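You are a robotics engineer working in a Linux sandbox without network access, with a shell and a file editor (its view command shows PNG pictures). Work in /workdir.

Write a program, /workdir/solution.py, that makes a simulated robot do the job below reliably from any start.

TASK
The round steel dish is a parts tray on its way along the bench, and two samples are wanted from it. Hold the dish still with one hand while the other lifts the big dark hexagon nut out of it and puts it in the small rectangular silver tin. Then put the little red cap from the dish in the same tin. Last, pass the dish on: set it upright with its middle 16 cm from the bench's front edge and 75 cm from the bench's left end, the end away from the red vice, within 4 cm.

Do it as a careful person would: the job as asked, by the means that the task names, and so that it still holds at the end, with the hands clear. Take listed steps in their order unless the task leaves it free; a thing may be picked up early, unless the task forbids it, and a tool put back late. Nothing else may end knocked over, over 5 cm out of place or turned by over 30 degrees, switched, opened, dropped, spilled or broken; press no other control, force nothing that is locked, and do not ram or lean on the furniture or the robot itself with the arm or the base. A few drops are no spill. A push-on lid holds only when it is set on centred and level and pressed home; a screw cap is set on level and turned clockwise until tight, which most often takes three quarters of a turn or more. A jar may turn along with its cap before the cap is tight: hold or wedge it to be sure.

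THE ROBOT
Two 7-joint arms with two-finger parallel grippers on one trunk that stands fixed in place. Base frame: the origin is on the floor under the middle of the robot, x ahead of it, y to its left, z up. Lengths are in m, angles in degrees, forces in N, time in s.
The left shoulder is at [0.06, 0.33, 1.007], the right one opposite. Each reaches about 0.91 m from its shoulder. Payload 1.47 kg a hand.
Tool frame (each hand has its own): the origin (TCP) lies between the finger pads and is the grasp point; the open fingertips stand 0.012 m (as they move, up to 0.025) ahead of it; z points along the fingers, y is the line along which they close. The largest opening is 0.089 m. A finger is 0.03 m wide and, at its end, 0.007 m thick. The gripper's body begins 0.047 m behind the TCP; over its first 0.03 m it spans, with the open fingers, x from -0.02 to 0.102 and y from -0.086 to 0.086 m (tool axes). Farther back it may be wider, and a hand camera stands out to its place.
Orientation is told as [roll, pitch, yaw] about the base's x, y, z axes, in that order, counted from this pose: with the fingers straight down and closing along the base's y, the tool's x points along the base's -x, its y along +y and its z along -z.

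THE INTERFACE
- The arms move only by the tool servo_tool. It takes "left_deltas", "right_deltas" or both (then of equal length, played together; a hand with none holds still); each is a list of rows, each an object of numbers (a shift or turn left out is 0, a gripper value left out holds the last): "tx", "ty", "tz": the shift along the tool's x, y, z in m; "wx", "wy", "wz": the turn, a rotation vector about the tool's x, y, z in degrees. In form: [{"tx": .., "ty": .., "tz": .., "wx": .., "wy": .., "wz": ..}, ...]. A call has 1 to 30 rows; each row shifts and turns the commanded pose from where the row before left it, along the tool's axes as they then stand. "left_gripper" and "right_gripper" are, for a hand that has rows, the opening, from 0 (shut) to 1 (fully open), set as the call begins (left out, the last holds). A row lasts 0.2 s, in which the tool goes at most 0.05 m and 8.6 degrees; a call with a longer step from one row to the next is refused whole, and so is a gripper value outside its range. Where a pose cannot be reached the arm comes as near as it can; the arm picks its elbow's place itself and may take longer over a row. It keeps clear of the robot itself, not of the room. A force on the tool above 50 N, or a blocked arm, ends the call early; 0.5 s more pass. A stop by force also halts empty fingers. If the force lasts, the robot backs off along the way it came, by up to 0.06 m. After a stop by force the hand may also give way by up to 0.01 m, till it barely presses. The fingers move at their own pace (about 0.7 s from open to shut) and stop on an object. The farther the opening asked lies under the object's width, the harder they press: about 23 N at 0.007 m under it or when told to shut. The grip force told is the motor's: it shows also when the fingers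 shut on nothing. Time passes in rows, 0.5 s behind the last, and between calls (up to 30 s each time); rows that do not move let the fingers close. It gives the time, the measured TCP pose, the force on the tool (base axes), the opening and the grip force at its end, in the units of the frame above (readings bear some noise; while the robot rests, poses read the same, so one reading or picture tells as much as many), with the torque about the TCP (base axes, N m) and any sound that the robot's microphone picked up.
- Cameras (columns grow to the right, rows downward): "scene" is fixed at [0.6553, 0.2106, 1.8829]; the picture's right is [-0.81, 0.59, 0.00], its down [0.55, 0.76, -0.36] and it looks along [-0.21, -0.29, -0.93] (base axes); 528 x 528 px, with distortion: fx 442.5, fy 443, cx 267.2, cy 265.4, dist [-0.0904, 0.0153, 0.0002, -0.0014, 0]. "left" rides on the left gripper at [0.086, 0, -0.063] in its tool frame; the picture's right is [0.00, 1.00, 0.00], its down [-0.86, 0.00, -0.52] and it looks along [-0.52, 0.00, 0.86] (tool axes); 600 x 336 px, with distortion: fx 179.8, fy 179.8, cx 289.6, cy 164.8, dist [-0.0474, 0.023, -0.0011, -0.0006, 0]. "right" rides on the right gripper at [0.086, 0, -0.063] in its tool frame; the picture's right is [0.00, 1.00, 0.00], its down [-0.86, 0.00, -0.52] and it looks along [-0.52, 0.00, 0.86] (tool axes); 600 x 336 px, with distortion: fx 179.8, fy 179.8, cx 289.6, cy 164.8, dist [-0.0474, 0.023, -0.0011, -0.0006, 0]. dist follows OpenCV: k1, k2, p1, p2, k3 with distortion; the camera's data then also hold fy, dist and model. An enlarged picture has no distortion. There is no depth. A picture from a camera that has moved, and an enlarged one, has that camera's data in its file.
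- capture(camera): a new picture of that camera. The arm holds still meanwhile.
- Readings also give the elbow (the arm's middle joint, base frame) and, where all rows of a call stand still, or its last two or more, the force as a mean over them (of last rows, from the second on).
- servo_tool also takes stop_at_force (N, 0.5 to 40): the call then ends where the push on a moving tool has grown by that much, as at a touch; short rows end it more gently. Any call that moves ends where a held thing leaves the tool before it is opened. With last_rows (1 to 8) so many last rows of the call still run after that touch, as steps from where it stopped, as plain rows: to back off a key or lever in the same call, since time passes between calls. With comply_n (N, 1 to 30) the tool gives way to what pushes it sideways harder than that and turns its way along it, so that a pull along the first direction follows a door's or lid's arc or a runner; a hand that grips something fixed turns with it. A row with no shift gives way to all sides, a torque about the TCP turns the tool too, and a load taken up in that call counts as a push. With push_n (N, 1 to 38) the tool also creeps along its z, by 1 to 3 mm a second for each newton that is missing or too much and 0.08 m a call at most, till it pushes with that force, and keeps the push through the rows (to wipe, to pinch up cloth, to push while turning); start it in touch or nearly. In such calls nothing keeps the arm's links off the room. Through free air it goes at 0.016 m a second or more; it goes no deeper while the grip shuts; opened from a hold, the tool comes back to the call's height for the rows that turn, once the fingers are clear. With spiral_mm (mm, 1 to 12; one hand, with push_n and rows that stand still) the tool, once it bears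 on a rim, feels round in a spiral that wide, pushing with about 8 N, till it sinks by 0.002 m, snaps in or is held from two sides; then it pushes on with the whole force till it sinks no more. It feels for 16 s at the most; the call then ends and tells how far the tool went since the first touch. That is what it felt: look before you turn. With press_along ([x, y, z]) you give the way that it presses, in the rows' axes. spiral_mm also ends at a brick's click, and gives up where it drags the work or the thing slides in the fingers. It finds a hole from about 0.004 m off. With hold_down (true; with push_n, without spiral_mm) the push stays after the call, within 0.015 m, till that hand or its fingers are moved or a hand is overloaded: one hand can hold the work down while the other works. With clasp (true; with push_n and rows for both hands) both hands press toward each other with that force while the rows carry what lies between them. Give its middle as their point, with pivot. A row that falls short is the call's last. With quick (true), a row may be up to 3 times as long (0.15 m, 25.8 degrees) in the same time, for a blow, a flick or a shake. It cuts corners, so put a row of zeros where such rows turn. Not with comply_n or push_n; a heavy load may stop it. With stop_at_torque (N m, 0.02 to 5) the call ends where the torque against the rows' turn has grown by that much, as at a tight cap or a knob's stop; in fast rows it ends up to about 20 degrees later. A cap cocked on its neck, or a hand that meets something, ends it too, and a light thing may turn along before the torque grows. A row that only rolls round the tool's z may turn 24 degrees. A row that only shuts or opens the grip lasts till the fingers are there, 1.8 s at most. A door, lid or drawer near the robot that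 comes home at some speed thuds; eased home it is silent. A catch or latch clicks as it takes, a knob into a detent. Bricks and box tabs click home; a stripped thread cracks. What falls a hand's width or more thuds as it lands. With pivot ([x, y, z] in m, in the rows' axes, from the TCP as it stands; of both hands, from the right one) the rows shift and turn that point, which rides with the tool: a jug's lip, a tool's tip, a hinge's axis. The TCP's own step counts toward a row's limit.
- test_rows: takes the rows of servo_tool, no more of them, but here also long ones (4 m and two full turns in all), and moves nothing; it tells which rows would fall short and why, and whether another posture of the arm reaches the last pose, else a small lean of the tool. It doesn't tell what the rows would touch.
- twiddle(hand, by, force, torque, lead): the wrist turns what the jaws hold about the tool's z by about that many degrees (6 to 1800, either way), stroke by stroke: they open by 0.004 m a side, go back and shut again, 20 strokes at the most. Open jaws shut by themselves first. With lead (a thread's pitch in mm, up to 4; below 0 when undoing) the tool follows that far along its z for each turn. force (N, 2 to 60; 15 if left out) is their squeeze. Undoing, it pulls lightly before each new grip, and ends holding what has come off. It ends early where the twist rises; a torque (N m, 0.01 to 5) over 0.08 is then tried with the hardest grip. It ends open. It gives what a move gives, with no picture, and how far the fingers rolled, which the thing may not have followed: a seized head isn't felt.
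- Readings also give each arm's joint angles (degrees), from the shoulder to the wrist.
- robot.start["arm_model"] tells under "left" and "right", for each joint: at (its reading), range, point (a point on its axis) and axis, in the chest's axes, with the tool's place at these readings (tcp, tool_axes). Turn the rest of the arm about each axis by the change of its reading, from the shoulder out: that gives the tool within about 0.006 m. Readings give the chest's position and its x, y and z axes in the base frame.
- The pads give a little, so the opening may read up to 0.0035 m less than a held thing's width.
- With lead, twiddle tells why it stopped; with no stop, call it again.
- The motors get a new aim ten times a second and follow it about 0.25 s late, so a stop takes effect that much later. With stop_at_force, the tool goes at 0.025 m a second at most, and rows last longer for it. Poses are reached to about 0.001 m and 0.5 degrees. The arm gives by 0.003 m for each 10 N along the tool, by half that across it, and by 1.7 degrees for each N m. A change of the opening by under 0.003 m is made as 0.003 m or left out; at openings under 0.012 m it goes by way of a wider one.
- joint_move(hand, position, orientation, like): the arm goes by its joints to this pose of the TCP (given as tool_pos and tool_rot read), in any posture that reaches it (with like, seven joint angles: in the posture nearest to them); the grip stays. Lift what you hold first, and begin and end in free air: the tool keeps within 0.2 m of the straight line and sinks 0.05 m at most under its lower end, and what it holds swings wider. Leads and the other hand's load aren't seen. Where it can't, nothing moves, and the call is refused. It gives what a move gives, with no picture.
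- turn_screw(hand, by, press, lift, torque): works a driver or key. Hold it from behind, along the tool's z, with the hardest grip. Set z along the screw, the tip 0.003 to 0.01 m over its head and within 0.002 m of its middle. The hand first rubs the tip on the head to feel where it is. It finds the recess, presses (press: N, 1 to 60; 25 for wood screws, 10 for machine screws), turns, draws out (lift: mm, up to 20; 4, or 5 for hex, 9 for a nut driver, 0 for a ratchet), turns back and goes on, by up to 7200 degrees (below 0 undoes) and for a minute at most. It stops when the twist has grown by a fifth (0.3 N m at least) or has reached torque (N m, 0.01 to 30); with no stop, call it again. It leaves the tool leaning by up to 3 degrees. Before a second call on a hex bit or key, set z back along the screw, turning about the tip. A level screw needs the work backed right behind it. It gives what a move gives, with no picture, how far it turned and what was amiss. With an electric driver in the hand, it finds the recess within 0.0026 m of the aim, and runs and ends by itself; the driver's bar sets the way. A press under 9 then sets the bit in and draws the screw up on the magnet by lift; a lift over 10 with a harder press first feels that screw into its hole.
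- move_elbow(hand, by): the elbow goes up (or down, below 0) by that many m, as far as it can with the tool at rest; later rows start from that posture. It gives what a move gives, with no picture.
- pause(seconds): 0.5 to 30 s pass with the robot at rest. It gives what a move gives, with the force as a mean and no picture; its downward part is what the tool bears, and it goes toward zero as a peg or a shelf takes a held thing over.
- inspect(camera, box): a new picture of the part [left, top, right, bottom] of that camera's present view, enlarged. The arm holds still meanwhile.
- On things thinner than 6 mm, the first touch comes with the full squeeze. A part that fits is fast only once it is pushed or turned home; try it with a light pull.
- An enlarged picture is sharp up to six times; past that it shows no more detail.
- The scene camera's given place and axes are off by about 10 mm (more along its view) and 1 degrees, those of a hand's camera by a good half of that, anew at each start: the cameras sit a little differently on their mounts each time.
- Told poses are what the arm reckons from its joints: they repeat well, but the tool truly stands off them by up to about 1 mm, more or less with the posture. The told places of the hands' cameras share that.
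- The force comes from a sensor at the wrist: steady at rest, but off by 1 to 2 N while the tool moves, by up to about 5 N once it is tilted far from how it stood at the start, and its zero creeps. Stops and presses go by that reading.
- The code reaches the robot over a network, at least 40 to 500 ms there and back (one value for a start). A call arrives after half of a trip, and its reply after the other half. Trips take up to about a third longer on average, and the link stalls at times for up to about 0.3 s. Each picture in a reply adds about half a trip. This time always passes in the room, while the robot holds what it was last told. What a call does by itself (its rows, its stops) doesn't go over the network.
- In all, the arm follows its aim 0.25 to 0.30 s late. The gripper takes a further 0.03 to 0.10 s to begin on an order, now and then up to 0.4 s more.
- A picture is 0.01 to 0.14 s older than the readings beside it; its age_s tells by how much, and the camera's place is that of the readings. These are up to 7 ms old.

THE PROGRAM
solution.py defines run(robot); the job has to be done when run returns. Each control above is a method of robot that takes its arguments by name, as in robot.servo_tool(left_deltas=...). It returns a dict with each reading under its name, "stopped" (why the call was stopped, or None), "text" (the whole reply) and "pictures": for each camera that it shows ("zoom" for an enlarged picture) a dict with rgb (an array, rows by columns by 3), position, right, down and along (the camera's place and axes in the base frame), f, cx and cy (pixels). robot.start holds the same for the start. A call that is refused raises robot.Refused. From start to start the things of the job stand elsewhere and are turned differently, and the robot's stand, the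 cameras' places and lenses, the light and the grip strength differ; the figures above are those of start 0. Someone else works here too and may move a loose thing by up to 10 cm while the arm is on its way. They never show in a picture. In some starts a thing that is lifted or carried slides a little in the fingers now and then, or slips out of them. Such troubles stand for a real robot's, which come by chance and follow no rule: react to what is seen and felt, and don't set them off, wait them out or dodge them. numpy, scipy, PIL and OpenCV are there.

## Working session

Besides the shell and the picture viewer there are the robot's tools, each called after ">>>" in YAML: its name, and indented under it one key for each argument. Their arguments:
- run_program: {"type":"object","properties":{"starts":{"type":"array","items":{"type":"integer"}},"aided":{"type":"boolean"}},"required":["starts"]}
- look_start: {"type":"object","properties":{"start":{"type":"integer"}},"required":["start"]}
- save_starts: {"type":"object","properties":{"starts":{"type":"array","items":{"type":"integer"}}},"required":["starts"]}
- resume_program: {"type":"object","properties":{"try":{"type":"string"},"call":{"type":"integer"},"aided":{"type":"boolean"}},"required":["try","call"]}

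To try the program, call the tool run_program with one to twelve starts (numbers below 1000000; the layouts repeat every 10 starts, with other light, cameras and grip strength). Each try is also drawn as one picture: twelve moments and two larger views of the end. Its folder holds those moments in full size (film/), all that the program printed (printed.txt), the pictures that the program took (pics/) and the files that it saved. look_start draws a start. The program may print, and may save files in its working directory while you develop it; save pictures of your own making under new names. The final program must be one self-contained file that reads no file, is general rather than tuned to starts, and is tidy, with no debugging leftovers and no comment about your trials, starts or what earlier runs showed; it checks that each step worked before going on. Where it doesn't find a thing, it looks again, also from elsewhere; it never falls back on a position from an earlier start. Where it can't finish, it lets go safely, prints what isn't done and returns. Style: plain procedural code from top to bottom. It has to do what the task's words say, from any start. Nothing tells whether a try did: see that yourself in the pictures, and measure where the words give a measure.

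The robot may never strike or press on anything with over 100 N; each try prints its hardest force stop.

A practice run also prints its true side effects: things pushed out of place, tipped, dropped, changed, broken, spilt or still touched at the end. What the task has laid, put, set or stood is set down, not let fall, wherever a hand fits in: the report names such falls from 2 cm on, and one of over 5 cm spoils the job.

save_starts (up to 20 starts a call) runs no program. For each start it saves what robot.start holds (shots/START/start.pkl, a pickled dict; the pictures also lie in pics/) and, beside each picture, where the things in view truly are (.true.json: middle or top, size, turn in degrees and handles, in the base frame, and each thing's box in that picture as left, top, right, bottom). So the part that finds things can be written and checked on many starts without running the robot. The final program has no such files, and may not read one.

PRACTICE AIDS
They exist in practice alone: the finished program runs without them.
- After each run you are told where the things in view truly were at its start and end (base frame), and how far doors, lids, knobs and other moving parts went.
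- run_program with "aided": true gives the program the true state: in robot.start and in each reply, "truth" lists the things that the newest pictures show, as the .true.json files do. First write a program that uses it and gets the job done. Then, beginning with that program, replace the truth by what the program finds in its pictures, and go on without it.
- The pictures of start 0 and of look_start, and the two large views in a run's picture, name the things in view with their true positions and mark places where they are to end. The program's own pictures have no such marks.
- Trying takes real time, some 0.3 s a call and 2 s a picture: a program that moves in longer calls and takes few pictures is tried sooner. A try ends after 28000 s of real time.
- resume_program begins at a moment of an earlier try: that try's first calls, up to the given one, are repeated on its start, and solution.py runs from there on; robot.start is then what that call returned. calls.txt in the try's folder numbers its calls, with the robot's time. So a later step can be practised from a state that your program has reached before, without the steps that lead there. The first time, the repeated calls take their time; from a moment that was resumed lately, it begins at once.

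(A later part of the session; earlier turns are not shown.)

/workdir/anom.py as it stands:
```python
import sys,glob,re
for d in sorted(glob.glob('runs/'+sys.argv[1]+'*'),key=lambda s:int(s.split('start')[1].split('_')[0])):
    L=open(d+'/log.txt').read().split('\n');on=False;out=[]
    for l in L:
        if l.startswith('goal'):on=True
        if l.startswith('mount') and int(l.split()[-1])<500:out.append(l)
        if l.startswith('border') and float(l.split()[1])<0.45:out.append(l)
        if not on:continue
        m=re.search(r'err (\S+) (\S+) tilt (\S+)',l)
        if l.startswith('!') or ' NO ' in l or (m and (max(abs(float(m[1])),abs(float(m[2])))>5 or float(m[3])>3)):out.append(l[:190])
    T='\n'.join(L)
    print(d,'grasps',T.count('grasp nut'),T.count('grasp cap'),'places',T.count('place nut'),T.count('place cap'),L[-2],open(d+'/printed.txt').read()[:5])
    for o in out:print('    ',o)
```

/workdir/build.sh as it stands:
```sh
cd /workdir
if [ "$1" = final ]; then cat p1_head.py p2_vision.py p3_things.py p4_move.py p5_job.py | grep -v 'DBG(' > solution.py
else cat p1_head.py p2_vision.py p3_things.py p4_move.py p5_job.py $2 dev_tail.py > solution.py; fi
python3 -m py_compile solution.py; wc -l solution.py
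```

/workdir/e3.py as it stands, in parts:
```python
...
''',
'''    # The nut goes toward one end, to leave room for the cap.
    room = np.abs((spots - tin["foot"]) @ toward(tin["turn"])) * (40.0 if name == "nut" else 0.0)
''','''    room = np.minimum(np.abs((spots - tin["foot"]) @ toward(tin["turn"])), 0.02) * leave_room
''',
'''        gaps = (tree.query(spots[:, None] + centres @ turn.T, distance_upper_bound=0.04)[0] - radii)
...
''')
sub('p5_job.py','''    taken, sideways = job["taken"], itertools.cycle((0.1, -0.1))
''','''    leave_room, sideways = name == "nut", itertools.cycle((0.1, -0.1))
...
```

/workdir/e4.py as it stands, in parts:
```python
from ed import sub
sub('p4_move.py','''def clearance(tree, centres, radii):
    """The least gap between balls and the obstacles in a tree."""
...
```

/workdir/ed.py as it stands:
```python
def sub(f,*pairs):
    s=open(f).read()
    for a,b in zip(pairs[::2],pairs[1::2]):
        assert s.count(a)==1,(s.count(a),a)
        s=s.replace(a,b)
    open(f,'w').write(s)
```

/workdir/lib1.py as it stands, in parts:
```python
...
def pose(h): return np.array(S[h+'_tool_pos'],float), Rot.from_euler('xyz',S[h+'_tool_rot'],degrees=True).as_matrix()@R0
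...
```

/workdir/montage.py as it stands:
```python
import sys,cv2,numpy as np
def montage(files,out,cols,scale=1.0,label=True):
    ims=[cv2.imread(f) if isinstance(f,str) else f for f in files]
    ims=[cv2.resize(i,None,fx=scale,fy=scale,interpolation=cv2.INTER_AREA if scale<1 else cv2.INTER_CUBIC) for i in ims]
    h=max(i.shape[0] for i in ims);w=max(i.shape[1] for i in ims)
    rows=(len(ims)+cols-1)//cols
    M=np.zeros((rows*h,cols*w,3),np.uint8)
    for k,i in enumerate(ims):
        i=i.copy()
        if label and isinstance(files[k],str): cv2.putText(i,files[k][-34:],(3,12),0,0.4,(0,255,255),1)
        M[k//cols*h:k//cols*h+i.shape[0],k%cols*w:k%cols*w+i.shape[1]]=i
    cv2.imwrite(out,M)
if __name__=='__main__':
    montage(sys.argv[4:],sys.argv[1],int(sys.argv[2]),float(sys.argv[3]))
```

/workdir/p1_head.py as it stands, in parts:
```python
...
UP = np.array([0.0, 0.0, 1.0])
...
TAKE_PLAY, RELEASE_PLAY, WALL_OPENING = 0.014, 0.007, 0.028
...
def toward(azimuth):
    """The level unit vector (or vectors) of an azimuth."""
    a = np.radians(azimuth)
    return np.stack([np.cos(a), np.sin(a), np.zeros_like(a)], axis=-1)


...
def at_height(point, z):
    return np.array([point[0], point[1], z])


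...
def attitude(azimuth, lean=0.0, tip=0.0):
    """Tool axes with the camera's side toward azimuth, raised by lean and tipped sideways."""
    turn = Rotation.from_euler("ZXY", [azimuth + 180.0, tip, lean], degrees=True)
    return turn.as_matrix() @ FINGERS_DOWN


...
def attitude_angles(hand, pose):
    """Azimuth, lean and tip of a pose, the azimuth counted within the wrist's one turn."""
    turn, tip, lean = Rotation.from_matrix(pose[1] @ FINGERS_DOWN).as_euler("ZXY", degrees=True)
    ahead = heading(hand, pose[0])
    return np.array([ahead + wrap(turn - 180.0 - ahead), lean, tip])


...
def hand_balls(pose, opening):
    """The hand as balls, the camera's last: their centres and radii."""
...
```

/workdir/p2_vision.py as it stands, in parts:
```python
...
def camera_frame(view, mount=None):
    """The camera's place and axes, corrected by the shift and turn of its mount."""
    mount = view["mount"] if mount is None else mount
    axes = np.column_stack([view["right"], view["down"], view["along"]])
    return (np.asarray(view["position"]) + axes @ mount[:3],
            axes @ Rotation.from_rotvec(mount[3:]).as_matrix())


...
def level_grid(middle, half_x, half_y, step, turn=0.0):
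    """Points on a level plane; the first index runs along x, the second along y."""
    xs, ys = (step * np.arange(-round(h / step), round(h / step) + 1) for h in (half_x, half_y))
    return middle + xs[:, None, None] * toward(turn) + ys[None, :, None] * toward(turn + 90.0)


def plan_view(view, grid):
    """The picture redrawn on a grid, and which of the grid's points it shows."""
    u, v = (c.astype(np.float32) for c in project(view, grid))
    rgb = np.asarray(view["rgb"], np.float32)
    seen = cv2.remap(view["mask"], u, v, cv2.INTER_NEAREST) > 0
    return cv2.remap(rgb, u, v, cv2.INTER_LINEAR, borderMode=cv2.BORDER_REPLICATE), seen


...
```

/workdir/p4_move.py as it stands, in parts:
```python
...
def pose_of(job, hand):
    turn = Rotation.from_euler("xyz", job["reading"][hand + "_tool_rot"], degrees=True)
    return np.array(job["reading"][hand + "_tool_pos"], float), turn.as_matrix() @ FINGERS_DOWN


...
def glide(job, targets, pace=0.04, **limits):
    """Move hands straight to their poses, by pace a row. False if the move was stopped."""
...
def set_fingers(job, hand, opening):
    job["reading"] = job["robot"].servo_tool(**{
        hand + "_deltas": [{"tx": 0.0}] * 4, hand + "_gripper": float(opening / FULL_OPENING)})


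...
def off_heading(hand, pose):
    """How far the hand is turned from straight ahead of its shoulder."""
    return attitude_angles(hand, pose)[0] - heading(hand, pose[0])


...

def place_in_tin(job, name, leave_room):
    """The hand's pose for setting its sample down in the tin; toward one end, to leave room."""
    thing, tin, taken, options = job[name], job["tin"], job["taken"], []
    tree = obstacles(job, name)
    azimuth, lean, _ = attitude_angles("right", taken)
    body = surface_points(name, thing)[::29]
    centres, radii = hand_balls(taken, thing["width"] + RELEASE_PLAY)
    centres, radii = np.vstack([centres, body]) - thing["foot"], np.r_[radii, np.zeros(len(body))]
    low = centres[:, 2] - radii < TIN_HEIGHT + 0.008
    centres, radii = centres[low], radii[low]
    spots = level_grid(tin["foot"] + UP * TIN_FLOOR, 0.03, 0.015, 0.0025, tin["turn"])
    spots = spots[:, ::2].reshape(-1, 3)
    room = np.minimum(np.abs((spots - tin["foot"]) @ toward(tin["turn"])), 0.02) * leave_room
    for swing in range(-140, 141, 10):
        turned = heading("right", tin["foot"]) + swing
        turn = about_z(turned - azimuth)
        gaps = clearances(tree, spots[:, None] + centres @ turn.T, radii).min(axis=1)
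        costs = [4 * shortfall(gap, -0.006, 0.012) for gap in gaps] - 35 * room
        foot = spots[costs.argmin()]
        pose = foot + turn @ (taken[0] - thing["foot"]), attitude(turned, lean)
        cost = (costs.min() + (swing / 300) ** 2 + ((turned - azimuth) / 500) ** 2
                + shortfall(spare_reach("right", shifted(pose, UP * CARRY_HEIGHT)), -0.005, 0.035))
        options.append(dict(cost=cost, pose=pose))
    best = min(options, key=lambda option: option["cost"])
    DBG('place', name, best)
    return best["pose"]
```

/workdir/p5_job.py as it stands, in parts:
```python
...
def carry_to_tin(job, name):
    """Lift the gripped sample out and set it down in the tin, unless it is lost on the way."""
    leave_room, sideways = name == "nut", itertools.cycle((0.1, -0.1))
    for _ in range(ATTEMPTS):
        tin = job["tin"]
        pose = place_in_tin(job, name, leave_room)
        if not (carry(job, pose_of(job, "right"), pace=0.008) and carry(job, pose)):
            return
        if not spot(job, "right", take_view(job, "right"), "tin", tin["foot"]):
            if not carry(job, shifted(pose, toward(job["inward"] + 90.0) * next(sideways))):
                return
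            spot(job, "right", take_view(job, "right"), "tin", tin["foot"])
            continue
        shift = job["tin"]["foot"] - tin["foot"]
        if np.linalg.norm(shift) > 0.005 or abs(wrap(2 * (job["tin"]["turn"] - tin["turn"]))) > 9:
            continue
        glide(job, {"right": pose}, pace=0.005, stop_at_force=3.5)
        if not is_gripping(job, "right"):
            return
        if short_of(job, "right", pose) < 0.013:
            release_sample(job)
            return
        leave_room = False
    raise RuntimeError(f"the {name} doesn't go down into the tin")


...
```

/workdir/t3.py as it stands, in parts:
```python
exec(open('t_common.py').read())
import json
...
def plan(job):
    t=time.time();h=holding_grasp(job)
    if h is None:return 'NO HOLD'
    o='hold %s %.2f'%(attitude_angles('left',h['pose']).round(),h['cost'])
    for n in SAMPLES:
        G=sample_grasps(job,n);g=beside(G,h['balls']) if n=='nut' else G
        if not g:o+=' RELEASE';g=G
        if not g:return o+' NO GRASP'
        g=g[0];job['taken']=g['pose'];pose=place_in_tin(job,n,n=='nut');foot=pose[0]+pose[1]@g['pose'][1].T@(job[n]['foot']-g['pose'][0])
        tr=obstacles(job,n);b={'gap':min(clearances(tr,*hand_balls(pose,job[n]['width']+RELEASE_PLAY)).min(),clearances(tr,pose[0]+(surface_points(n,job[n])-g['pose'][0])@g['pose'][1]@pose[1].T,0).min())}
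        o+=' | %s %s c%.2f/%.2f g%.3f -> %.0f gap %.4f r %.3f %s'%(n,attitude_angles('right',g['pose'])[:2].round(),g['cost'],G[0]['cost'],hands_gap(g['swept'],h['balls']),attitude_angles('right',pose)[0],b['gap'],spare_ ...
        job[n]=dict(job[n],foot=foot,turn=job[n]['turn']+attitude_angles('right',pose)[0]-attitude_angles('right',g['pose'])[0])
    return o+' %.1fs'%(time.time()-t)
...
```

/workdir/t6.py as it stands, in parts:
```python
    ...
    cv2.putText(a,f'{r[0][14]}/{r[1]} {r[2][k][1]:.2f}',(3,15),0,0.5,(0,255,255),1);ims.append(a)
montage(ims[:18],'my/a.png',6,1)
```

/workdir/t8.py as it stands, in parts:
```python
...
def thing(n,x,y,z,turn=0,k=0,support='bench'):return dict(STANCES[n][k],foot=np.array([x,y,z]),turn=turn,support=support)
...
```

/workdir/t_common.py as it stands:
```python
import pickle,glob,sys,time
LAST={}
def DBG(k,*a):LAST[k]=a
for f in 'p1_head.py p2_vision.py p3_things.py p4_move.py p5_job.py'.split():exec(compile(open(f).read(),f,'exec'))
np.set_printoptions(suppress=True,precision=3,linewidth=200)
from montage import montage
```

```bash
cd /workdir && cat > e5.py <<'EOF'
from ed import sub
sub('p4_move.py','''def place_in_tin(job, name, leave_room):
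    """The hand's pose for setting its sample down in the tin; toward one end, to leave room."""
''','''def place_in_tin(job, name, blocked):
    """The hand's pose for setting its sample down in the tin, unlike the poses found blocked."""
''','hand_balls(taken, thing["width"] + RELEASE_PLAY)','hand_balls(taken, thing["width"])',
'''    room = np.minimum(np.abs((spots - tin["foot"]) @ toward(tin["turn"])), 0.02) * leave_room
''','''    # The nut goes toward one end, to leave room for the cap.
    room = np.minimum(np.abs((spots - tin["foot"]) @ toward(tin["turn"])),
                      0.02 if name == "nut" and not blocked else 0.01)
''','- 35 * room','- 50 * room',
'''((turned - azimuth) / 500) ** 2
''','''((turned - azimuth) / 500) ** 2
                + sum(abs(off_heading("right", tried) - swing) < 25 for tried in blocked)
''')
sub('p4_move.py','0.02 if name == "nut" and not blocked else 0.01)','0.02 if name == "nut" and not blocked else 0.0)')
sub('p5_job.py','leave_room, sideways = name == "nut", ','blocked, sideways = [], ','(job, name, leave_room)','(job, name, blocked)','        leave_room = False\n','        blocked.append(pose)\n')
sub('t3.py',"n=='nut');foot","[]);foot","job[n]['width']+RELEASE_PLAY","job[n]['width']")
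EOF
python3 e5.py; python3 t3.py
```

```text
0.02542940554883888
-0.0051135389988010704
0 hold [-20.  15.  20.] 0.49 | nut [30. 20.] c0.38/0.15 g0.017 -> 29 gap 0.0062 r 0.217 [ 0.023 -0.   ] | cap [45. 15.] c0.10/0.10 g-0.026 -> 29 gap 0.0088 r 0.228 [-0.017 -0.   ] 4.9s
1 hold [-110.   15.  -20.] 0.58 | nut [90. 20.] c0.43/0.02 g0.022 -> 23 gap 0.0063 r 0.162 [ 0.022 -0.   ] | cap [-15.  10.] c0.04/0.04 g-0.033 -> 23 gap 0.0096 r 0.153 [-0.018 -0.   ] 5.1s
2 hold [-110.   15.  -20.] 0.33 | nut [90. 15.] c0.18/0.00 g0.022 -> 1 gap 0.0061 r 0.266 [-0.02  0.  ] | cap [-15.   5.] c0.02/0.02 g-0.037 -> -9 gap 0.0097 r 0.256 [ 0.02 -0.  ] 5.7s
3 hold [-110.   15.  -20.] 0.33 | nut [90. 15.] c0.18/0.00 g0.022 -> 75 gap 0.0063 r 0.073 [ 0.022 -0.   ] | cap [-15.   5.] c0.02/0.02 g-0.037 -> 65 gap 0.0097 r 0.076 [-0.02  0.  ] 5.5s
4 hold [-20.  15.  20.] 0.63 | nut [30. 20.] c0.38/0.10 g0.017 -> -55 gap 0.0057 r 0.053 [-0.02 -0.  ] | cap [60. 15.] c0.11/0.11 g-0.042 -> -65 gap 0.0073 r 0.053 [0.02  0.005] 4.4s
5 hold [-110.   15.  -20.] 0.33 | nut [90. 15.] c0.18/0.00 g0.022 -> 4 gap 0.0062 r 0.270 [-0.02  0.  ] | cap [-15.   5.] c0.02/0.02 g-0.037 -> 4 gap 0.0097 r 0.189 [ 0.02 -0.  ] 5.2s
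6 hold [40. 15. 20.] 0.32 | nut [90. 15.] c0.18/0.00 g0.021 -> 91 gap 0.0064 r 0.100 [0.023 0.   ] | cap [-15.   5.] c0.03/0.03 g-0.047 -> -89 gap 0.0101 r 0.101 [-0.02 -0.  ] 5.6s
7 hold [-20.  15.  20.] 0.63 | nut [30. 20.] c0.38/0.08 g0.017 -> -68 gap 0.0063 r 0.153 [-0.02  0.  ] | cap [45. 10.] c0.06/0.06 g-0.024 -> -68 gap 0.0089 r 0.146 [ 0.02 -0.  ] 4.7s
8 hold [-110.   15.  -20.] 0.32 | nut [90. 15.] c0.18/0.00 g0.022 -> 66 gap 0.0062 r 0.146 [-0.02  0.  ] | cap [-15.   5.] c0.03/0.03 g-0.037 -> 66 gap 0.0096 r 0.135 [ 0.02 -0.  ] 5.3s
9 hold [-20.  15.  20.] 0.63 | nut [30. 20.] c0.38/0.08 g0.017 -> 59 gap 0.0061 r 0.124 [ 0.02 -0.  ] | cap [45. 10.] c0.06/0.06 g-0.024 -> 59 gap 0.0086 r 0.116 [-0.02  0.  ] 4.8s
```

```bash
cd /workdir && cat > e6.py <<'EOF'
from ed import sub
sub('p4_move.py','''    room = np.minimum(np.abs((spots - tin["foot"]) @ toward(tin["turn"])),
                      0.02 if name == "nut" and not blocked else 0.0)
''','''    off_end = np.abs(np.abs((spots - tin["foot"]) @ toward(tin["turn"])) - 0.02)
    crowding = 50 * off_end * (name == "nut" and not blocked)
''','- 50 * room','+ crowding')
EOF
python3 e6.py; python3 t3.py | cut -c1-210 | tail -4
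cat > x_drop.py <<'EOF'


# practice harness: drops and false beliefs
import os
_H=dict(n=0,done=set())
def _rng(job):
    if 'rng' not in _H:
        s=job['robot'].start
        _H['rng']=np.random.default_rng(int(np.asarray(s['pictures']['scene']['rgb'],float).mean()*10)+SEED)
    return _H['rng']
SEED=0
_carry=carry
def carry(job,pose,pace=0.025):
    name='nut' if job['reading']['right_width']>0.018 else 'cap'
    if pace==0.025 and name not in _H['done']:
        _H['done'].add(name);r=_rng(job)
        p,R=pose_of(job,'right');d=at_height(pose[0]-p,0);L=np.linalg.norm(d)
        s=r.choice([0.02,0.045,0.06,0.08,0.15,L-0.07,L-0.05])
        a=attitude_angles('right',(p,R))
        extra=r.choice([0,40]) if name=='nut' else 0
        q=(p+d/L*s+UP*0.004*(extra>0),attitude(a[0]-(60 if extra and a[0]>60 else 0),a[1]+extra))
        DBG('! HARNESS drop',name,round(s,3),extra)
        glide(job,{'right':q},0.025)
        set_fingers(job,'right',0.05);set_fingers(job,'right',0.0)
        return False
    return _carry(job,pose,pace)
EOF
bash build.sh dev x_drop.py
```

```text
6 hold [40. 15. 20.] 0.32 | nut [90. 15.] c0.18/0.00 g0.021 -> 91 gap 0.0064 r 0.096 [-0.02 -0.  ] | cap [-15.   5.] c0.03/0.03 g-0.047 -> -89 gap 0.0101 r 0.099 [0.02 0.  ] 5.7s
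7 hold [-20.  15.  20.] 0.63 | nut [30. 20.] c0.38/0.08 g0.017 -> -68 gap 0.0063 r 0.153 [-0.02  0.  ] | cap [45. 10.] c0.06/0.06 g-0.024 -> -68 gap 0.0089 r 0.146 [ 0.02 -0.  ] 4.8s
8 hold [-110.   15.  -20.] 0.32 | nut [90. 15.] c0.18/0.00 g0.022 -> 66 gap 0.0062 r 0.146 [-0.02  0.  ] | cap [-15.   5.] c0.03/0.03 g-0.037 -> 66 gap 0.0096 r 0.135 [ 0.02 -0.  ] 5.4s
9 hold [-20.  15.  20.] 0.63 | nut [30. 20.] c0.38/0.08 g0.017 -> 59 gap 0.0061 r 0.124 [ 0.02 -0.  ] | cap [45. 10.] c0.06/0.06 g-0.024 -> 59 gap 0.0086 r 0.116 [-0.02  0.  ] 4.8s
1144 solution.py
```

>>> run_program:
  starts: [22,23,24,25,26,27,28,29]
  aided: true

```text
start 22: the program ran to its end; ended at 240 s after 125 calls; force stops 0; side effects: none; picture: runs/010_start22/film.png
truly, at the start (base frame, m): steel parts dish middle [0.58, -0.1, 0.951], turned -90.0 degrees; head nut middle [0.588, -0.112, 0.954], turned -90.0 degrees; small rocker cover middle [0.51, -0.399, 0.95], turned -94.0 degrees; dust cap middle [0.555, -0.08, 0.951], turned -90.0 degrees; workbench front edge top [0.545, -0.05, 0.93], turned -90.0 degrees
truly, at the end (base frame, m): steel parts dish middle [0.582, 0.139, 0.951], turned -92.0 degrees; head nut middle [0.497, -0.397, 0.944], turned -138.0 degrees; small rocker cover middle [0.51, -0.399, 0.95], turned -94.0 degrees; dust cap middle [0.535, -0.398, 0.941], turned -94.0 degrees; workbench front edge top [0.545, -0.05, 0.93], turned -90.0 degrees; wire brush middle [0.721, 0.24, 0.948], turned -87.0 degrees; spanner drawer middle [0.572, -0.385, 0.8], slid to 0.0 (shut 0.0, open 0.34); rubber mallet middle [0.745, -0.1, 0.959], turned -86.0 degrees; inlet valve middle [0.775, -0.53, 1.024], turned -90.0 degrees
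truly, parts that move: spanner drawer slides from 0 (shut) to 340 (open) mm: 0 at the start, 0 to 0 on the way, 0 at the end; gauge plunger slides from 0 (shut) to 10 (open) mm: 2 at the start, 2 to 2 on the way, 2 at the end; lamp switch turns from -12 (shut) to 12 (open) degrees: 12 at the start, 12 to 12 on the way, 12 at the end
Done: the nut and the cap are in the tin, and the dish is passed on.

start 23: the program ran to its end; ended at 251 s after 123 calls; force stops 0; side effects: none; picture: runs/010_start23/film.png
truly, at the start (base frame, m): steel parts dish middle [0.63, -0.05, 0.951], turned -90.0 degrees; head nut middle [0.638, -0.062, 0.954], turned -90.0 degrees; small rocker cover middle [0.677, -0.388, 0.95], turned -17.0 degrees; dust cap middle [0.605, -0.03, 0.951], turned -90.0 degrees; workbench front edge top [0.595, 0.0, 0.93], turned -90.0 degrees
truly, at the end (base frame, m): steel parts dish middle [0.632, 0.188, 0.951], turned -91.0 degrees; head nut middle [0.668, -0.409, 0.949], turned 54.0 degrees; small rocker cover middle [0.677, -0.388, 0.95], turned -17.0 degrees; dust cap middle [0.683, -0.366, 0.941], turned 107.0 degrees; workbench front edge top [0.595, 0.0, 0.93], turned -90.0 degrees; spanner drawer middle [0.621, -0.335, 0.8], slid to 0.0 (shut 0.0, open 0.34); wire brush middle [0.771, 0.29, 0.948], turned -87.0 degrees; rubber mallet middle [0.795, -0.05, 0.959], turned -86.0 degrees
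truly, parts that move: spanner drawer slides from 0 (shut) to 340 (open) mm: 0 at the start, 0 to 0 on the way, 0 at the end; gauge plunger slides from 0 (shut) to 10 (open) mm: 2 at the start, 2 to 2 on the way, 2 at the end
Done: the nut and the cap are in the tin, and the dish is passed on.

start 24: the program ran to its end; ended at 243 s after 128 calls; force stops 0; side effects: none; picture: runs/010_start24/film.png
truly, at the start (base frame, m): steel parts dish middle [0.68, -0.05, 0.951], turned -90.0 degrees; head nut middle [0.688, -0.062, 0.954], turned -90.0 degrees; small rocker cover middle [0.73, -0.514, 0.95], turned 25.0 degrees; dust cap middle [0.655, -0.03, 0.951], turned -90.0 degrees; workbench front edge top [0.645, 0.0, 0.93], turned -90.0 degrees
truly, at the end (base frame, m): steel parts dish middle [0.682, 0.191, 0.951], turned -92.0 degrees; head nut middle [0.74, -0.523, 0.944], turned -105.0 degrees; small rocker cover middle [0.73, -0.514, 0.95], turned 25.0 degrees; dust cap middle [0.716, -0.494, 0.941], turned -53.0 degrees; workbench front edge top [0.645, 0.0, 0.93], turned -90.0 degrees; spanner drawer middle [0.672, -0.335, 0.8], slid to 0.0 (shut 0.0, open 0.34); wire brush middle [0.821, 0.29, 0.948], turned -87.0 degrees
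truly, parts that move: spanner drawer slides from 0 (shut) to 340 (open) mm: 0 at the start, 0 to 0 on the way, 0 at the end; gauge plunger slides from 0 (shut) to 10 (open) mm: 2 at the start, 2 to 2 on the way, 2 at the end; socket drawer slides from 0 (shut) to 340 (open) mm: 0 at the start, 0 to 0 on the way, 0 at the end
Done: the nut and the cap are in the tin, and the dish is passed on.

start 25: the program ran to its end; ended at 218 s after 128 calls; force stops 0; side effects: none; picture: runs/010_start25/film.png
truly, at the start (base frame, m): steel parts dish middle [0.63, -0.05, 0.951], turned -90.0 degrees; head nut middle [0.638, -0.062, 0.954], turned -90.0 degrees; small rocker cover middle [0.548, -0.381, 0.95], turned 91.0 degrees; dust cap middle [0.605, -0.03, 0.951], turned -90.0 degrees; workbench front edge top [0.595, 0.0, 0.93], turned -90.0 degrees
truly, at the end (base frame, m): steel parts dish middle [0.632, 0.188, 0.951], turned -93.0 degrees; head nut middle [0.572, -0.383, 0.949], turned 173.0 degrees; small rocker cover middle [0.548, -0.381, 0.95], turned 91.0 degrees; dust cap middle [0.526, -0.381, 0.941], turned -119.0 degrees; workbench front edge top [0.595, 0.0, 0.93], turned -90.0 degrees; spanner drawer middle [0.622, -0.335, 0.8], slid to 0.0 (shut 0.0, open 0.34); wire brush middle [0.771, 0.29, 0.948], turned -87.0 degrees; rubber mallet middle [0.795, -0.05, 0.959], turned -86.0 degrees
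truly, parts that move: spanner drawer slides from 0 (shut) to 340 (open) mm: 0 at the start, 0 to 0 on the way, 0 at the end; gauge plunger slides from 0 (shut) to 10 (open) mm: 2 at the start, 2 to 2 on the way, 2 at the end
Done: the nut and the cap are in the tin, and the dish is passed on.

start 26: the program ran to its end; ended at 207 s after 120 calls; force stops 0; side effects: none; picture: runs/010_start26/film.png
truly, at the start (base frame, m): steel parts dish middle [0.58, 0.0, 0.951], turned -90.0 degrees; head nut middle [0.588, -0.012, 0.954], turned -90.0 degrees; small rocker cover middle [0.642, -0.324, 0.95], turned 0.0 degrees; dust cap middle [0.555, 0.02, 0.951], turned -90.0 degrees; workbench front edge top [0.545, 0.05, 0.93], turned -90.0 degrees
truly, at the end (base frame, m): steel parts dish middle [0.582, 0.229, 0.951], turned -96.0 degrees; head nut middle [0.643, -0.342, 0.949], turned -89.0 degrees; small rocker cover middle [0.642, -0.324, 0.95], turned 0.0 degrees; dust cap middle [0.641, -0.299, 0.941], turned 158.0 degrees; workbench front edge top [0.545, 0.05, 0.93], turned -90.0 degrees; wire brush middle [0.721, 0.34, 0.948], turned -87.0 degrees; inlet valve middle [0.775, -0.43, 1.024], turned -90.0 degrees; rubber mallet middle [0.745, 0.0, 0.959], turned -86.0 degrees; exhaust valve middle [0.775, -0.52, 1.024], turned -90.0 degrees
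truly, parts that move: spanner drawer slides from 0 (shut) to 340 (open) mm: 0 at the start, 0 to 0 on the way, 0 at the end
Done: the nut and the cap are in the tin, and the dish is passed on.

start 27: the program ran to its end; ended at 238 s after 130 calls; force stops 0; side effects: none; picture: runs/010_start27/film.png
truly, at the start (base frame, m): steel parts dish middle [0.68, -0.05, 0.951], turned -90.0 degrees; head nut middle [0.688, -0.062, 0.954], turned -90.0 degrees; small rocker cover middle [0.619, -0.413, 0.95], turned -160.0 degrees; dust cap middle [0.655, -0.03, 0.951], turned -90.0 degrees; workbench front edge top [0.645, 0.0, 0.93], turned -90.0 degrees
truly, at the end (base frame, m): steel parts dish middle [0.683, 0.19, 0.951], turned -89.0 degrees; head nut middle [0.629, -0.436, 0.949], turned -69.0 degrees; small rocker cover middle [0.619, -0.413, 0.95], turned -160.0 degrees; dust cap middle [0.612, -0.393, 0.941], turned -107.0 degrees; workbench front edge top [0.645, 0.0, 0.93], turned -90.0 degrees; spanner drawer middle [0.671, -0.335, 0.8], slid to 0.0 (shut 0.0, open 0.34); wire brush middle [0.821, 0.29, 0.948], turned -87.0 degrees
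truly, parts that move: spanner drawer slides from 0 (shut) to 340 (open) mm: 0 at the start, 0 to 0 on the way, 0 at the end; gauge plunger slides from 0 (shut) to 10 (open) mm: 2 at the start, 2 to 2 on the way, 2 at the end; socket drawer slides from 0 (shut) to 340 (open) mm: 0 at the start, 0 to 0 on the way, 0 at the end
Done: the nut and the cap are in the tin, and the dish is passed on.

start 28: the program ran to its end; ended at 219 s after 114 calls; force stops 0; side effects: none; picture: runs/010_start28/film.png
truly, at the start (base frame, m): steel parts dish middle [0.58, -0.05, 0.951], turned -90.0 degrees; head nut middle [0.588, -0.062, 0.954], turned -90.0 degrees; small rocker cover middle [0.589, -0.459, 0.95], turned 153.0 degrees; dust cap middle [0.555, -0.03, 0.951], turned -90.0 degrees; workbench front edge top [0.545, 0.0, 0.93], turned -90.0 degrees
truly, at the end (base frame, m): steel parts dish middle [0.581, -0.045, 0.951], turned -86.0 degrees; head nut middle [0.596, -0.075, 0.959], turned -5.0 degrees; small rocker cover middle [0.589, -0.459, 0.95], turned 153.0 degrees; dust cap middle [0.553, -0.045, 0.951], turned -95.0 degrees; workbench front edge top [0.545, 0.0, 0.93], turned -90.0 degrees; wire brush middle [0.721, 0.29, 0.948], turned -87.0 degrees; spanner drawer middle [0.572, -0.335, 0.8], slid to 0.0 (shut 0.0, open 0.34); rubber mallet middle [0.745, -0.05, 0.959], turned -86.0 degrees; inlet valve middle [0.775, -0.48, 1.024], turned -90.0 degrees
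truly, parts that move: spanner drawer slides from 0 (shut) to 340 (open) mm: 0 at the start, 0 to 0 on the way, 0 at the end; gauge plunger slides from 0 (shut) to 10 (open) mm: 2 at the start, 2 to 2 on the way, 2 at the end
Not done: the nut into the tin, the cap into the tin, the dish to its new place (the nut is nowhere to be seen).

start 29: the program ran to its end; ended at 257 s after 122 calls; force stops 0; side effects: none; picture: runs/010_start29/film.png
truly, at the start (base frame, m): steel parts dish middle [0.68, -0.05, 0.951], turned -90.0 degrees; head nut middle [0.688, -0.062, 0.954], turned -90.0 degrees; small rocker cover middle [0.657, -0.336, 0.95], turned 153.0 degrees; dust cap middle [0.655, -0.03, 0.951], turned -90.0 degrees; workbench front edge top [0.645, 0.0, 0.93], turned -90.0 degrees
truly, at the end (base frame, m): steel parts dish middle [0.682, 0.186, 0.951], turned -89.0 degrees; head nut middle [0.668, -0.318, 0.944], turned 59.0 degrees; small rocker cover middle [0.657, -0.336, 0.95], turned 153.0 degrees; dust cap middle [0.644, -0.36, 0.941], turned 126.0 degrees; workbench front edge top [0.645, 0.0, 0.93], turned -90.0 degrees; spanner drawer middle [0.672, -0.335, 0.8], slid to 0.0 (shut 0.0, open 0.34); wire brush middle [0.821, 0.29, 0.948], turned -87.0 degrees
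truly, parts that move: spanner drawer slides from 0 (shut) to 340 (open) mm: 0 at the start, 0 to 0 on the way, 0 at the end; gauge plunger slides from 0 (shut) to 10 (open) mm: 2 at the start, 2 to 2 on the way, 2 at the end
Done: the nut and the cap are in the tin, and the dish is passed on.
```

```bash
cd /workdir && python3 anom.py 010 | grep -v 'see cap.* 1.00 ok' | cut -c1-125
```

```text
runs/010_start22 grasps 2 3 places 2 2 cpu 23.025860133000002 pics 37 Done:
     ! HARNESS drop nut 0.219 0
     ! HARNESS drop cap 0.272 0
runs/010_start23 grasps 2 2 places 2 2 cpu 24.259078821 pics 37 Done:
     ! HARNESS drop nut 0.08 0
       see nut #22 0.638 -0.108 0.943 39.0 60 dish 0.33 NO err -15 82 tilt 90
       see nut #22 0.636 -0.109 0.943 3.0 180 dish 0.37 NO err -17 81 tilt 90
       see nut #22 0.653 -0.191 0.929 6.0 60 bench 0.64 ok err 0 -1 tilt 90
       see nut #23 0.653 -0.191 0.929 9.0 60 bench 0.44 NO err -0 -1 tilt 90
       see nut #23 0.652 -0.193 0.929 96.0 180 bench 0.75 ok err -1 -3 tilt 90
       see nut #25 0.662 -0.189 0.929 21.0 60 bench 0.41 NO err 9 1 tilt 90
       see nut #25 0.655 -0.191 0.929 99.0 180 bench 0.70 ok err 2 -1 tilt 90
       see nut #28 0.668 -0.410 0.933 51.0 60 tin 0.44 NO err 0 -1 tilt 90
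       see nut #28 0.667 -0.410 0.933 144.0 180 tin 0.76 ok err -1 -1 tilt 90
     ! HARNESS drop cap 0.302 0
       see cap #33 0.682 -0.366 0.933 0.0 15 tin 0.99 ok err -1 -0 tilt 180
runs/010_start24 grasps 2 3 places 2 2 cpu 20.803501267999998 pics 37 Done:
     ! HARNESS drop nut 0.02 40
     ! glide right 0.731 -0.525 0.964 15 35 0 e 2.6 w 0.03 F 0.6 -0.2 0.7 stopped in row 11 (right hand): the force on the to
     ! HARNESS drop cap 0.391 0
     ! glide right 0.710 -0.420 1.012 60 15 0 e 53.5 w 0.0 F -0.2 -0.1 0.0 stopped in row 14 (right hand): the held thing lef
runs/010_start25 grasps 3 2 places 2 2 cpu 23.743333656 pics 38 Done:
     ! HARNESS drop nut 0.06 40
       see nut #24 0.624 -0.086 0.944 39.0 60 dish 0.42 NO err -1 -1 tilt 90
       see nut #24 0.625 -0.085 0.944 129.0 180 dish 0.72 ok err -0 -0 tilt 90
       see nut #26 0.586 -0.115 0.930 57.0 60 bench 0.36 NO err -39 -30 tilt 90
       see nut #26 0.623 -0.088 0.944 129.0 180 dish 0.57 ok err -2 -3 tilt 90
       see nut #29 0.573 -0.384 0.934 54.0 60 tin 0.42 NO err 1 -1 tilt 90
       see nut #29 0.572 -0.384 0.934 84.0 180 tin 0.87 ok err 0 -1 tilt 90
     ! HARNESS drop cap 0.02 0
runs/010_start26 grasps 2 2 places 2 2 cpu 21.843015338999997 pics 36 Done:
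     ! HARNESS drop nut 0.08 40
       see nut #22 0.660 -0.075 0.929 9.0 60 bench 0.45 NO err 1 0 tilt 90
       see nut #22 0.660 -0.074 0.929 30.0 180 bench 0.72 ok err 1 1 tilt 90
       see nut #24 0.663 -0.086 0.929 54.0 60 bench 0.46 NO err 4 -11 tilt 90
       see nut #24 0.660 -0.078 0.929 30.0 180 bench 0.54 ok err 1 -3 tilt 90
     ! glide right 0.642 -0.343 0.962 -90 10 0 e 3.9 w 0.02 F -0.1 -0.3 0.5 stopped in row 11 (right hand): the force on the 
       see nut #27 0.643 -0.342 0.933 33.0 60 tin 0.50 NO err 0 0 tilt 90
       see nut #27 0.643 -0.342 0.933 0.0 180 tin 0.80 ok err -0 -0 tilt 90
     ! HARNESS drop cap 0.283 0
       see cap #30 0.638 -0.223 0.929 0.0 15 bench 0.94 ok err 0 -0 tilt 180
       see cap #32 0.641 -0.299 0.933 0.0 15 tin 0.98 ok err 0 0 tilt 180
     ! glide left 0.606 0.305 0.973 -20 0 20 e 11.9 w 0.0032 F -0.9 -2.1 3.6 stopped in row 5 (left hand): the force on the t
runs/010_start27 grasps 3 2 places 2 2 cpu 25.898498243 pics 41 Done:
     border 0.39 (array([0.514, 0.   , 0.932]), 0.0)
     ! HARNESS drop nut 0.06 40
       see nut #22 0.693 -0.082 0.944 39.0 60 dish 0.42 NO err 1 0 tilt 90
       see nut #22 0.693 -0.082 0.944 129.0 180 dish 0.66 ok err 1 0 tilt 90
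       see nut #24 0.721 -0.086 0.944 33.0 60 dish 0.32 NO err 29 -4 tilt 90
       see nut #24 0.694 -0.091 0.944 33.0 180 dish 0.46 NO err 2 -9 tilt 90
       see nut #24 0.665 -0.034 0.944 57.0 60 dish 0.57 ok err -27 48 tilt 90
       see nut #25 0.663 -0.036 0.944 48.0 60 dish 0.45 NO err -29 46 tilt 90
       see nut #25 0.660 -0.036 0.944 78.0 180 dish 0.48 NO err -32 46 tilt 90
       see nut #27 0.693 -0.082 0.944 39.0 60 dish 0.37 NO err 1 0 tilt 90
       see nut #27 0.693 -0.083 0.944 129.0 180 dish 0.76 ok err 1 -1 tilt 90
       see nut #29 0.687 -0.084 0.944 27.0 60 dish 0.36 NO err -5 -2 tilt 90
       see nut #29 0.690 -0.085 0.944 129.0 180 dish 0.56 ok err -2 -3 tilt 90
       see nut #32 0.628 -0.438 0.934 51.0 60 tin 0.45 NO err -1 -2 tilt 90
       see nut #32 0.628 -0.437 0.934 21.0 180 tin 0.83 ok err -1 -1 tilt 90
     ! HARNESS drop cap 0.292 0
runs/010_start28 grasps 2 0 places 1 0 cpu 56.308230453 pics 52 Not d
     ! HARNESS drop nut 0.34 0
       see nut #24 0.591 -0.428 0.933 24.0 60 tin 0.31 NO err 74 -34 tilt 10
       see nut #24 0.541 -0.365 0.929 84.0 180 bench 0.37 NO err 24 29 tilt 10
       see nut #24 0.483 -0.391 0.929 51.0 60 bench 0.49 ok err -34 3 tilt 10
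       see nut #25 0.484 -0.392 0.929 51.0 60 bench 0.43 NO err -33 2 tilt 10
       see nut #25 0.446 -0.393 0.929 0.0 180 bench 0.43 NO err -71 1 tilt 10
       see nut #27 0.593 -0.430 0.933 24.0 60 tin 0.33 NO err 52 25 tilt 10
       see nut #27 0.587 -0.437 0.933 150.0 180 tin 0.33 NO err 46 18 tilt 10
       see nut #27 0.508 -0.501 0.929 18.0 60 bench 0.59 ok err -33 -46 tilt 10
       see nut #28 0.512 -0.503 0.929 21.0 60 bench 0.45 NO err -29 -48 tilt 10
       see nut #28 0.523 -0.481 0.929 3.0 180 bench 0.45 NO err -18 -26 tilt 10
       see nut #29 0.610 -0.104 0.943 54.0 60 dish 0.56 ok err 128 216 tilt 10
       see nut #31 0.578 -0.106 0.943 21.0 60 dish 0.33 NO err 16 17 tilt 1
       see nut #31 0.601 -0.100 0.943 105.0 180 dish 0.38 NO err 39 23 tilt 1
       see nut #31 0.488 -0.158 0.929 3.0 60 bench 0.46 ok err -74 -35 tilt 1
       see nut #32 0.488 -0.162 0.929 51.0 60 bench 0.32 NO err -74 -39 tilt 1
       see nut #32 0.453 -0.150 0.929 171.0 180 bench 0.51 NO err -109 -27 tilt 1
       see nut #33 0.741 -0.486 0.929 42.0 60 bench 0.56 ok err 253 35 tilt 10
       see tin #34 0.601 -0.467 0.929 153.0 180 bench 0.41 NO err 12 -8 tilt 0
       see nut #35 0.755 -0.480 0.929 39.0 60 bench 0.45 NO err 78 -10 tilt 9
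       see nut #35 0.772 -0.470 0.929 99.0 180 bench 0.42 NO err 95 -0 tilt 9
       see nut #35 0.759 -0.560 0.929 39.0 60 bench 0.55 ok err 82 -90 tilt 9
       see nut #36 0.756 -0.560 0.929 36.0 60 bench 0.58 NO err 79 -90 tilt 9
       see nut #36 0.762 -0.554 0.929 132.0 180 bench 0.47 NO err 85 -84 tilt 9
       see nut #37 0.555 -0.039 0.943 36.0 60 dish 0.54 ok err 45 118 tilt 10
       see nut #39 0.558 -0.037 0.943 42.0 60 dish 0.54 NO err 3 67 tilt 10
       see nut #39 0.562 -0.011 0.943 96.0 180 dish 0.49 NO err 7 93 tilt 10
       see nut #39 0.567 0.001 0.943 39.0 60 dish 0.54 ok err 12 105 tilt 10
       see nut #40 0.558 -0.036 0.943 39.0 60 dish 0.54 NO err 3 68 tilt 10
       see nut #40 0.571 -0.010 0.943 93.0 180 dish 0.47 NO err 16 94 tilt 10
       see nut #41 0.540 -0.074 0.943 12.0 60 dish 0.44 NO err 180 -91 tilt 29
       see nut #41 0.572 -0.072 0.943 69.0 180 dish 0.50 NO err 212 -89 tilt 29
       see nut #42 0.611 -0.102 0.943 45.0 60 dish 0.64 ok err 96 156 tilt 9
       see nut #44 0.574 -0.108 0.943 6.0 60 dish 0.33 NO err 11 13 tilt 0
       see nut #44 0.581 -0.099 0.943 144.0 180 dish 0.38 NO err 18 22 tilt 0
       see nut #44 0.490 -0.157 0.929 3.0 60 bench 0.47 ok err -73 -36 tilt 0
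       see nut #45 0.490 -0.162 0.929 57.0 60 bench 0.33 NO err -73 -41 tilt 0
       see nut #45 0.496 -0.152 0.929 120.0 180 bench 0.46 NO err -67 -31 tilt 0
       see nut #46 0.610 -0.448 0.933 3.0 60 tin 0.74 ok err 65 31 tilt 10
       see nut #48 0.595 -0.429 0.933 24.0 60 tin 0.33 NO err 5 -45 tilt 9
       see nut #48 0.618 -0.443 0.933 156.0 180 tin 0.38 NO err 28 -59 tilt 9
       see nut #48 0.563 -0.394 0.929 3.0 60 bench 0.46 ok err -27 -10 tilt 9
       see nut #49 0.577 -0.354 0.929 18.0 60 bench 0.42 NO err -13 30 tilt 9
       see nut #49 0.570 -0.374 0.929 78.0 180 bench 0.51 NO err -20 10 tilt 9
       see nut #50 0.559 -0.105 0.943 57.0 60 dish 0.41 NO err 168 20 tilt 20
       see nut #50 0.574 -0.106 0.943 87.0 180 dish 0.45 NO err 183 19 tilt 20
       see nut #51 0.541 -0.074 0.943 12.0 60 dish 0.41 NO err 181 -91 tilt 30
       see nut #51 0.496 -0.043 0.929 69.0 180 bench 0.50 NO err 136 -60 tilt 30
     ! glide right 0.589 -0.070 0.973 84 15 0 e 21.4 w 0.03 F 0.1 0.3 -0.5 stopped in row 6 (right hand): the force on the to
runs/010_start29 grasps 2 2 places 2 2 cpu 22.79761127 pics 37 Done:
     ! HARNESS drop nut 0.208 40
       see nut #22 0.646 -0.298 0.933 27.0 60 tin 0.39 NO err -96 -92 tilt 180
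       see nut #22 0.663 -0.300 0.933 159.0 180 tin 0.41 NO err -79 -94 tilt 180
       see nut #22 0.743 -0.208 0.929 33.0 60 bench 0.69 ok err 1 -2 tilt 180
       see nut #23 0.742 -0.208 0.929 36.0 60 bench 0.86 ok err 0 -2 tilt 180
       see nut #25 0.742 -0.208 0.929 33.0 60 bench 0.85 ok err 0 -2 tilt 180
       see nut #28 0.667 -0.319 0.933 30.0 60 tin 0.86 ok err -1 -1 tilt 180
     ! HARNESS drop cap 0.08 0
       see cap #31 0.648 -0.086 0.943 0.0 15 dish 0.98 ok err -0 -0 tilt 87
```

```bash
cd /workdir && cat > t9.py <<'EOF'
exec(open('t_common.py').read())
ims=[]
for f in sorted(glob.glob('runs/010*/pics.pkl')):
    P=pickle.load(open(f,'rb'))
    for i,v in enumerate(P):
        t=v['TR'].get('head nut')
        if not t or not 20<t['tilt']<160 or v['cam']!='right' or v['rgb'].shape[0]==336:continue
        c=np.array(t['centre'])+UP*0.0075
        if not plan_view(v,c[None,None])[1][0,0]:continue
        rgb,seen=plan_view(v,level_grid(c,0.035,0.035,0.00035))
        a=np.ascontiguousarray(rgb[...,::-1]).astype(np.uint8)
        d=camera_frame(v)[0]-c
        cv2.putText(a,f'{f[14:16]}/{i} {t["tilt"]} {np.degrees(np.arctan2(np.hypot(d[0],d[1]),d[2])):.0f}',(3,15),0,0.5,(0,255,255),1);ims.append(a)
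print(len(ims),t)
montage(ims[:24],'my/a.png',6,1)
EOF
python3 t9.py
```

```text
16 {'name': 'head nut', 'centre': [0.668, -0.318, 0.944], 'size': [0.035, 0.03, 0.02], 'yaw': 59.0, 'tilt': 180, 'foot_top_z': [0.934, 0.954]}
```

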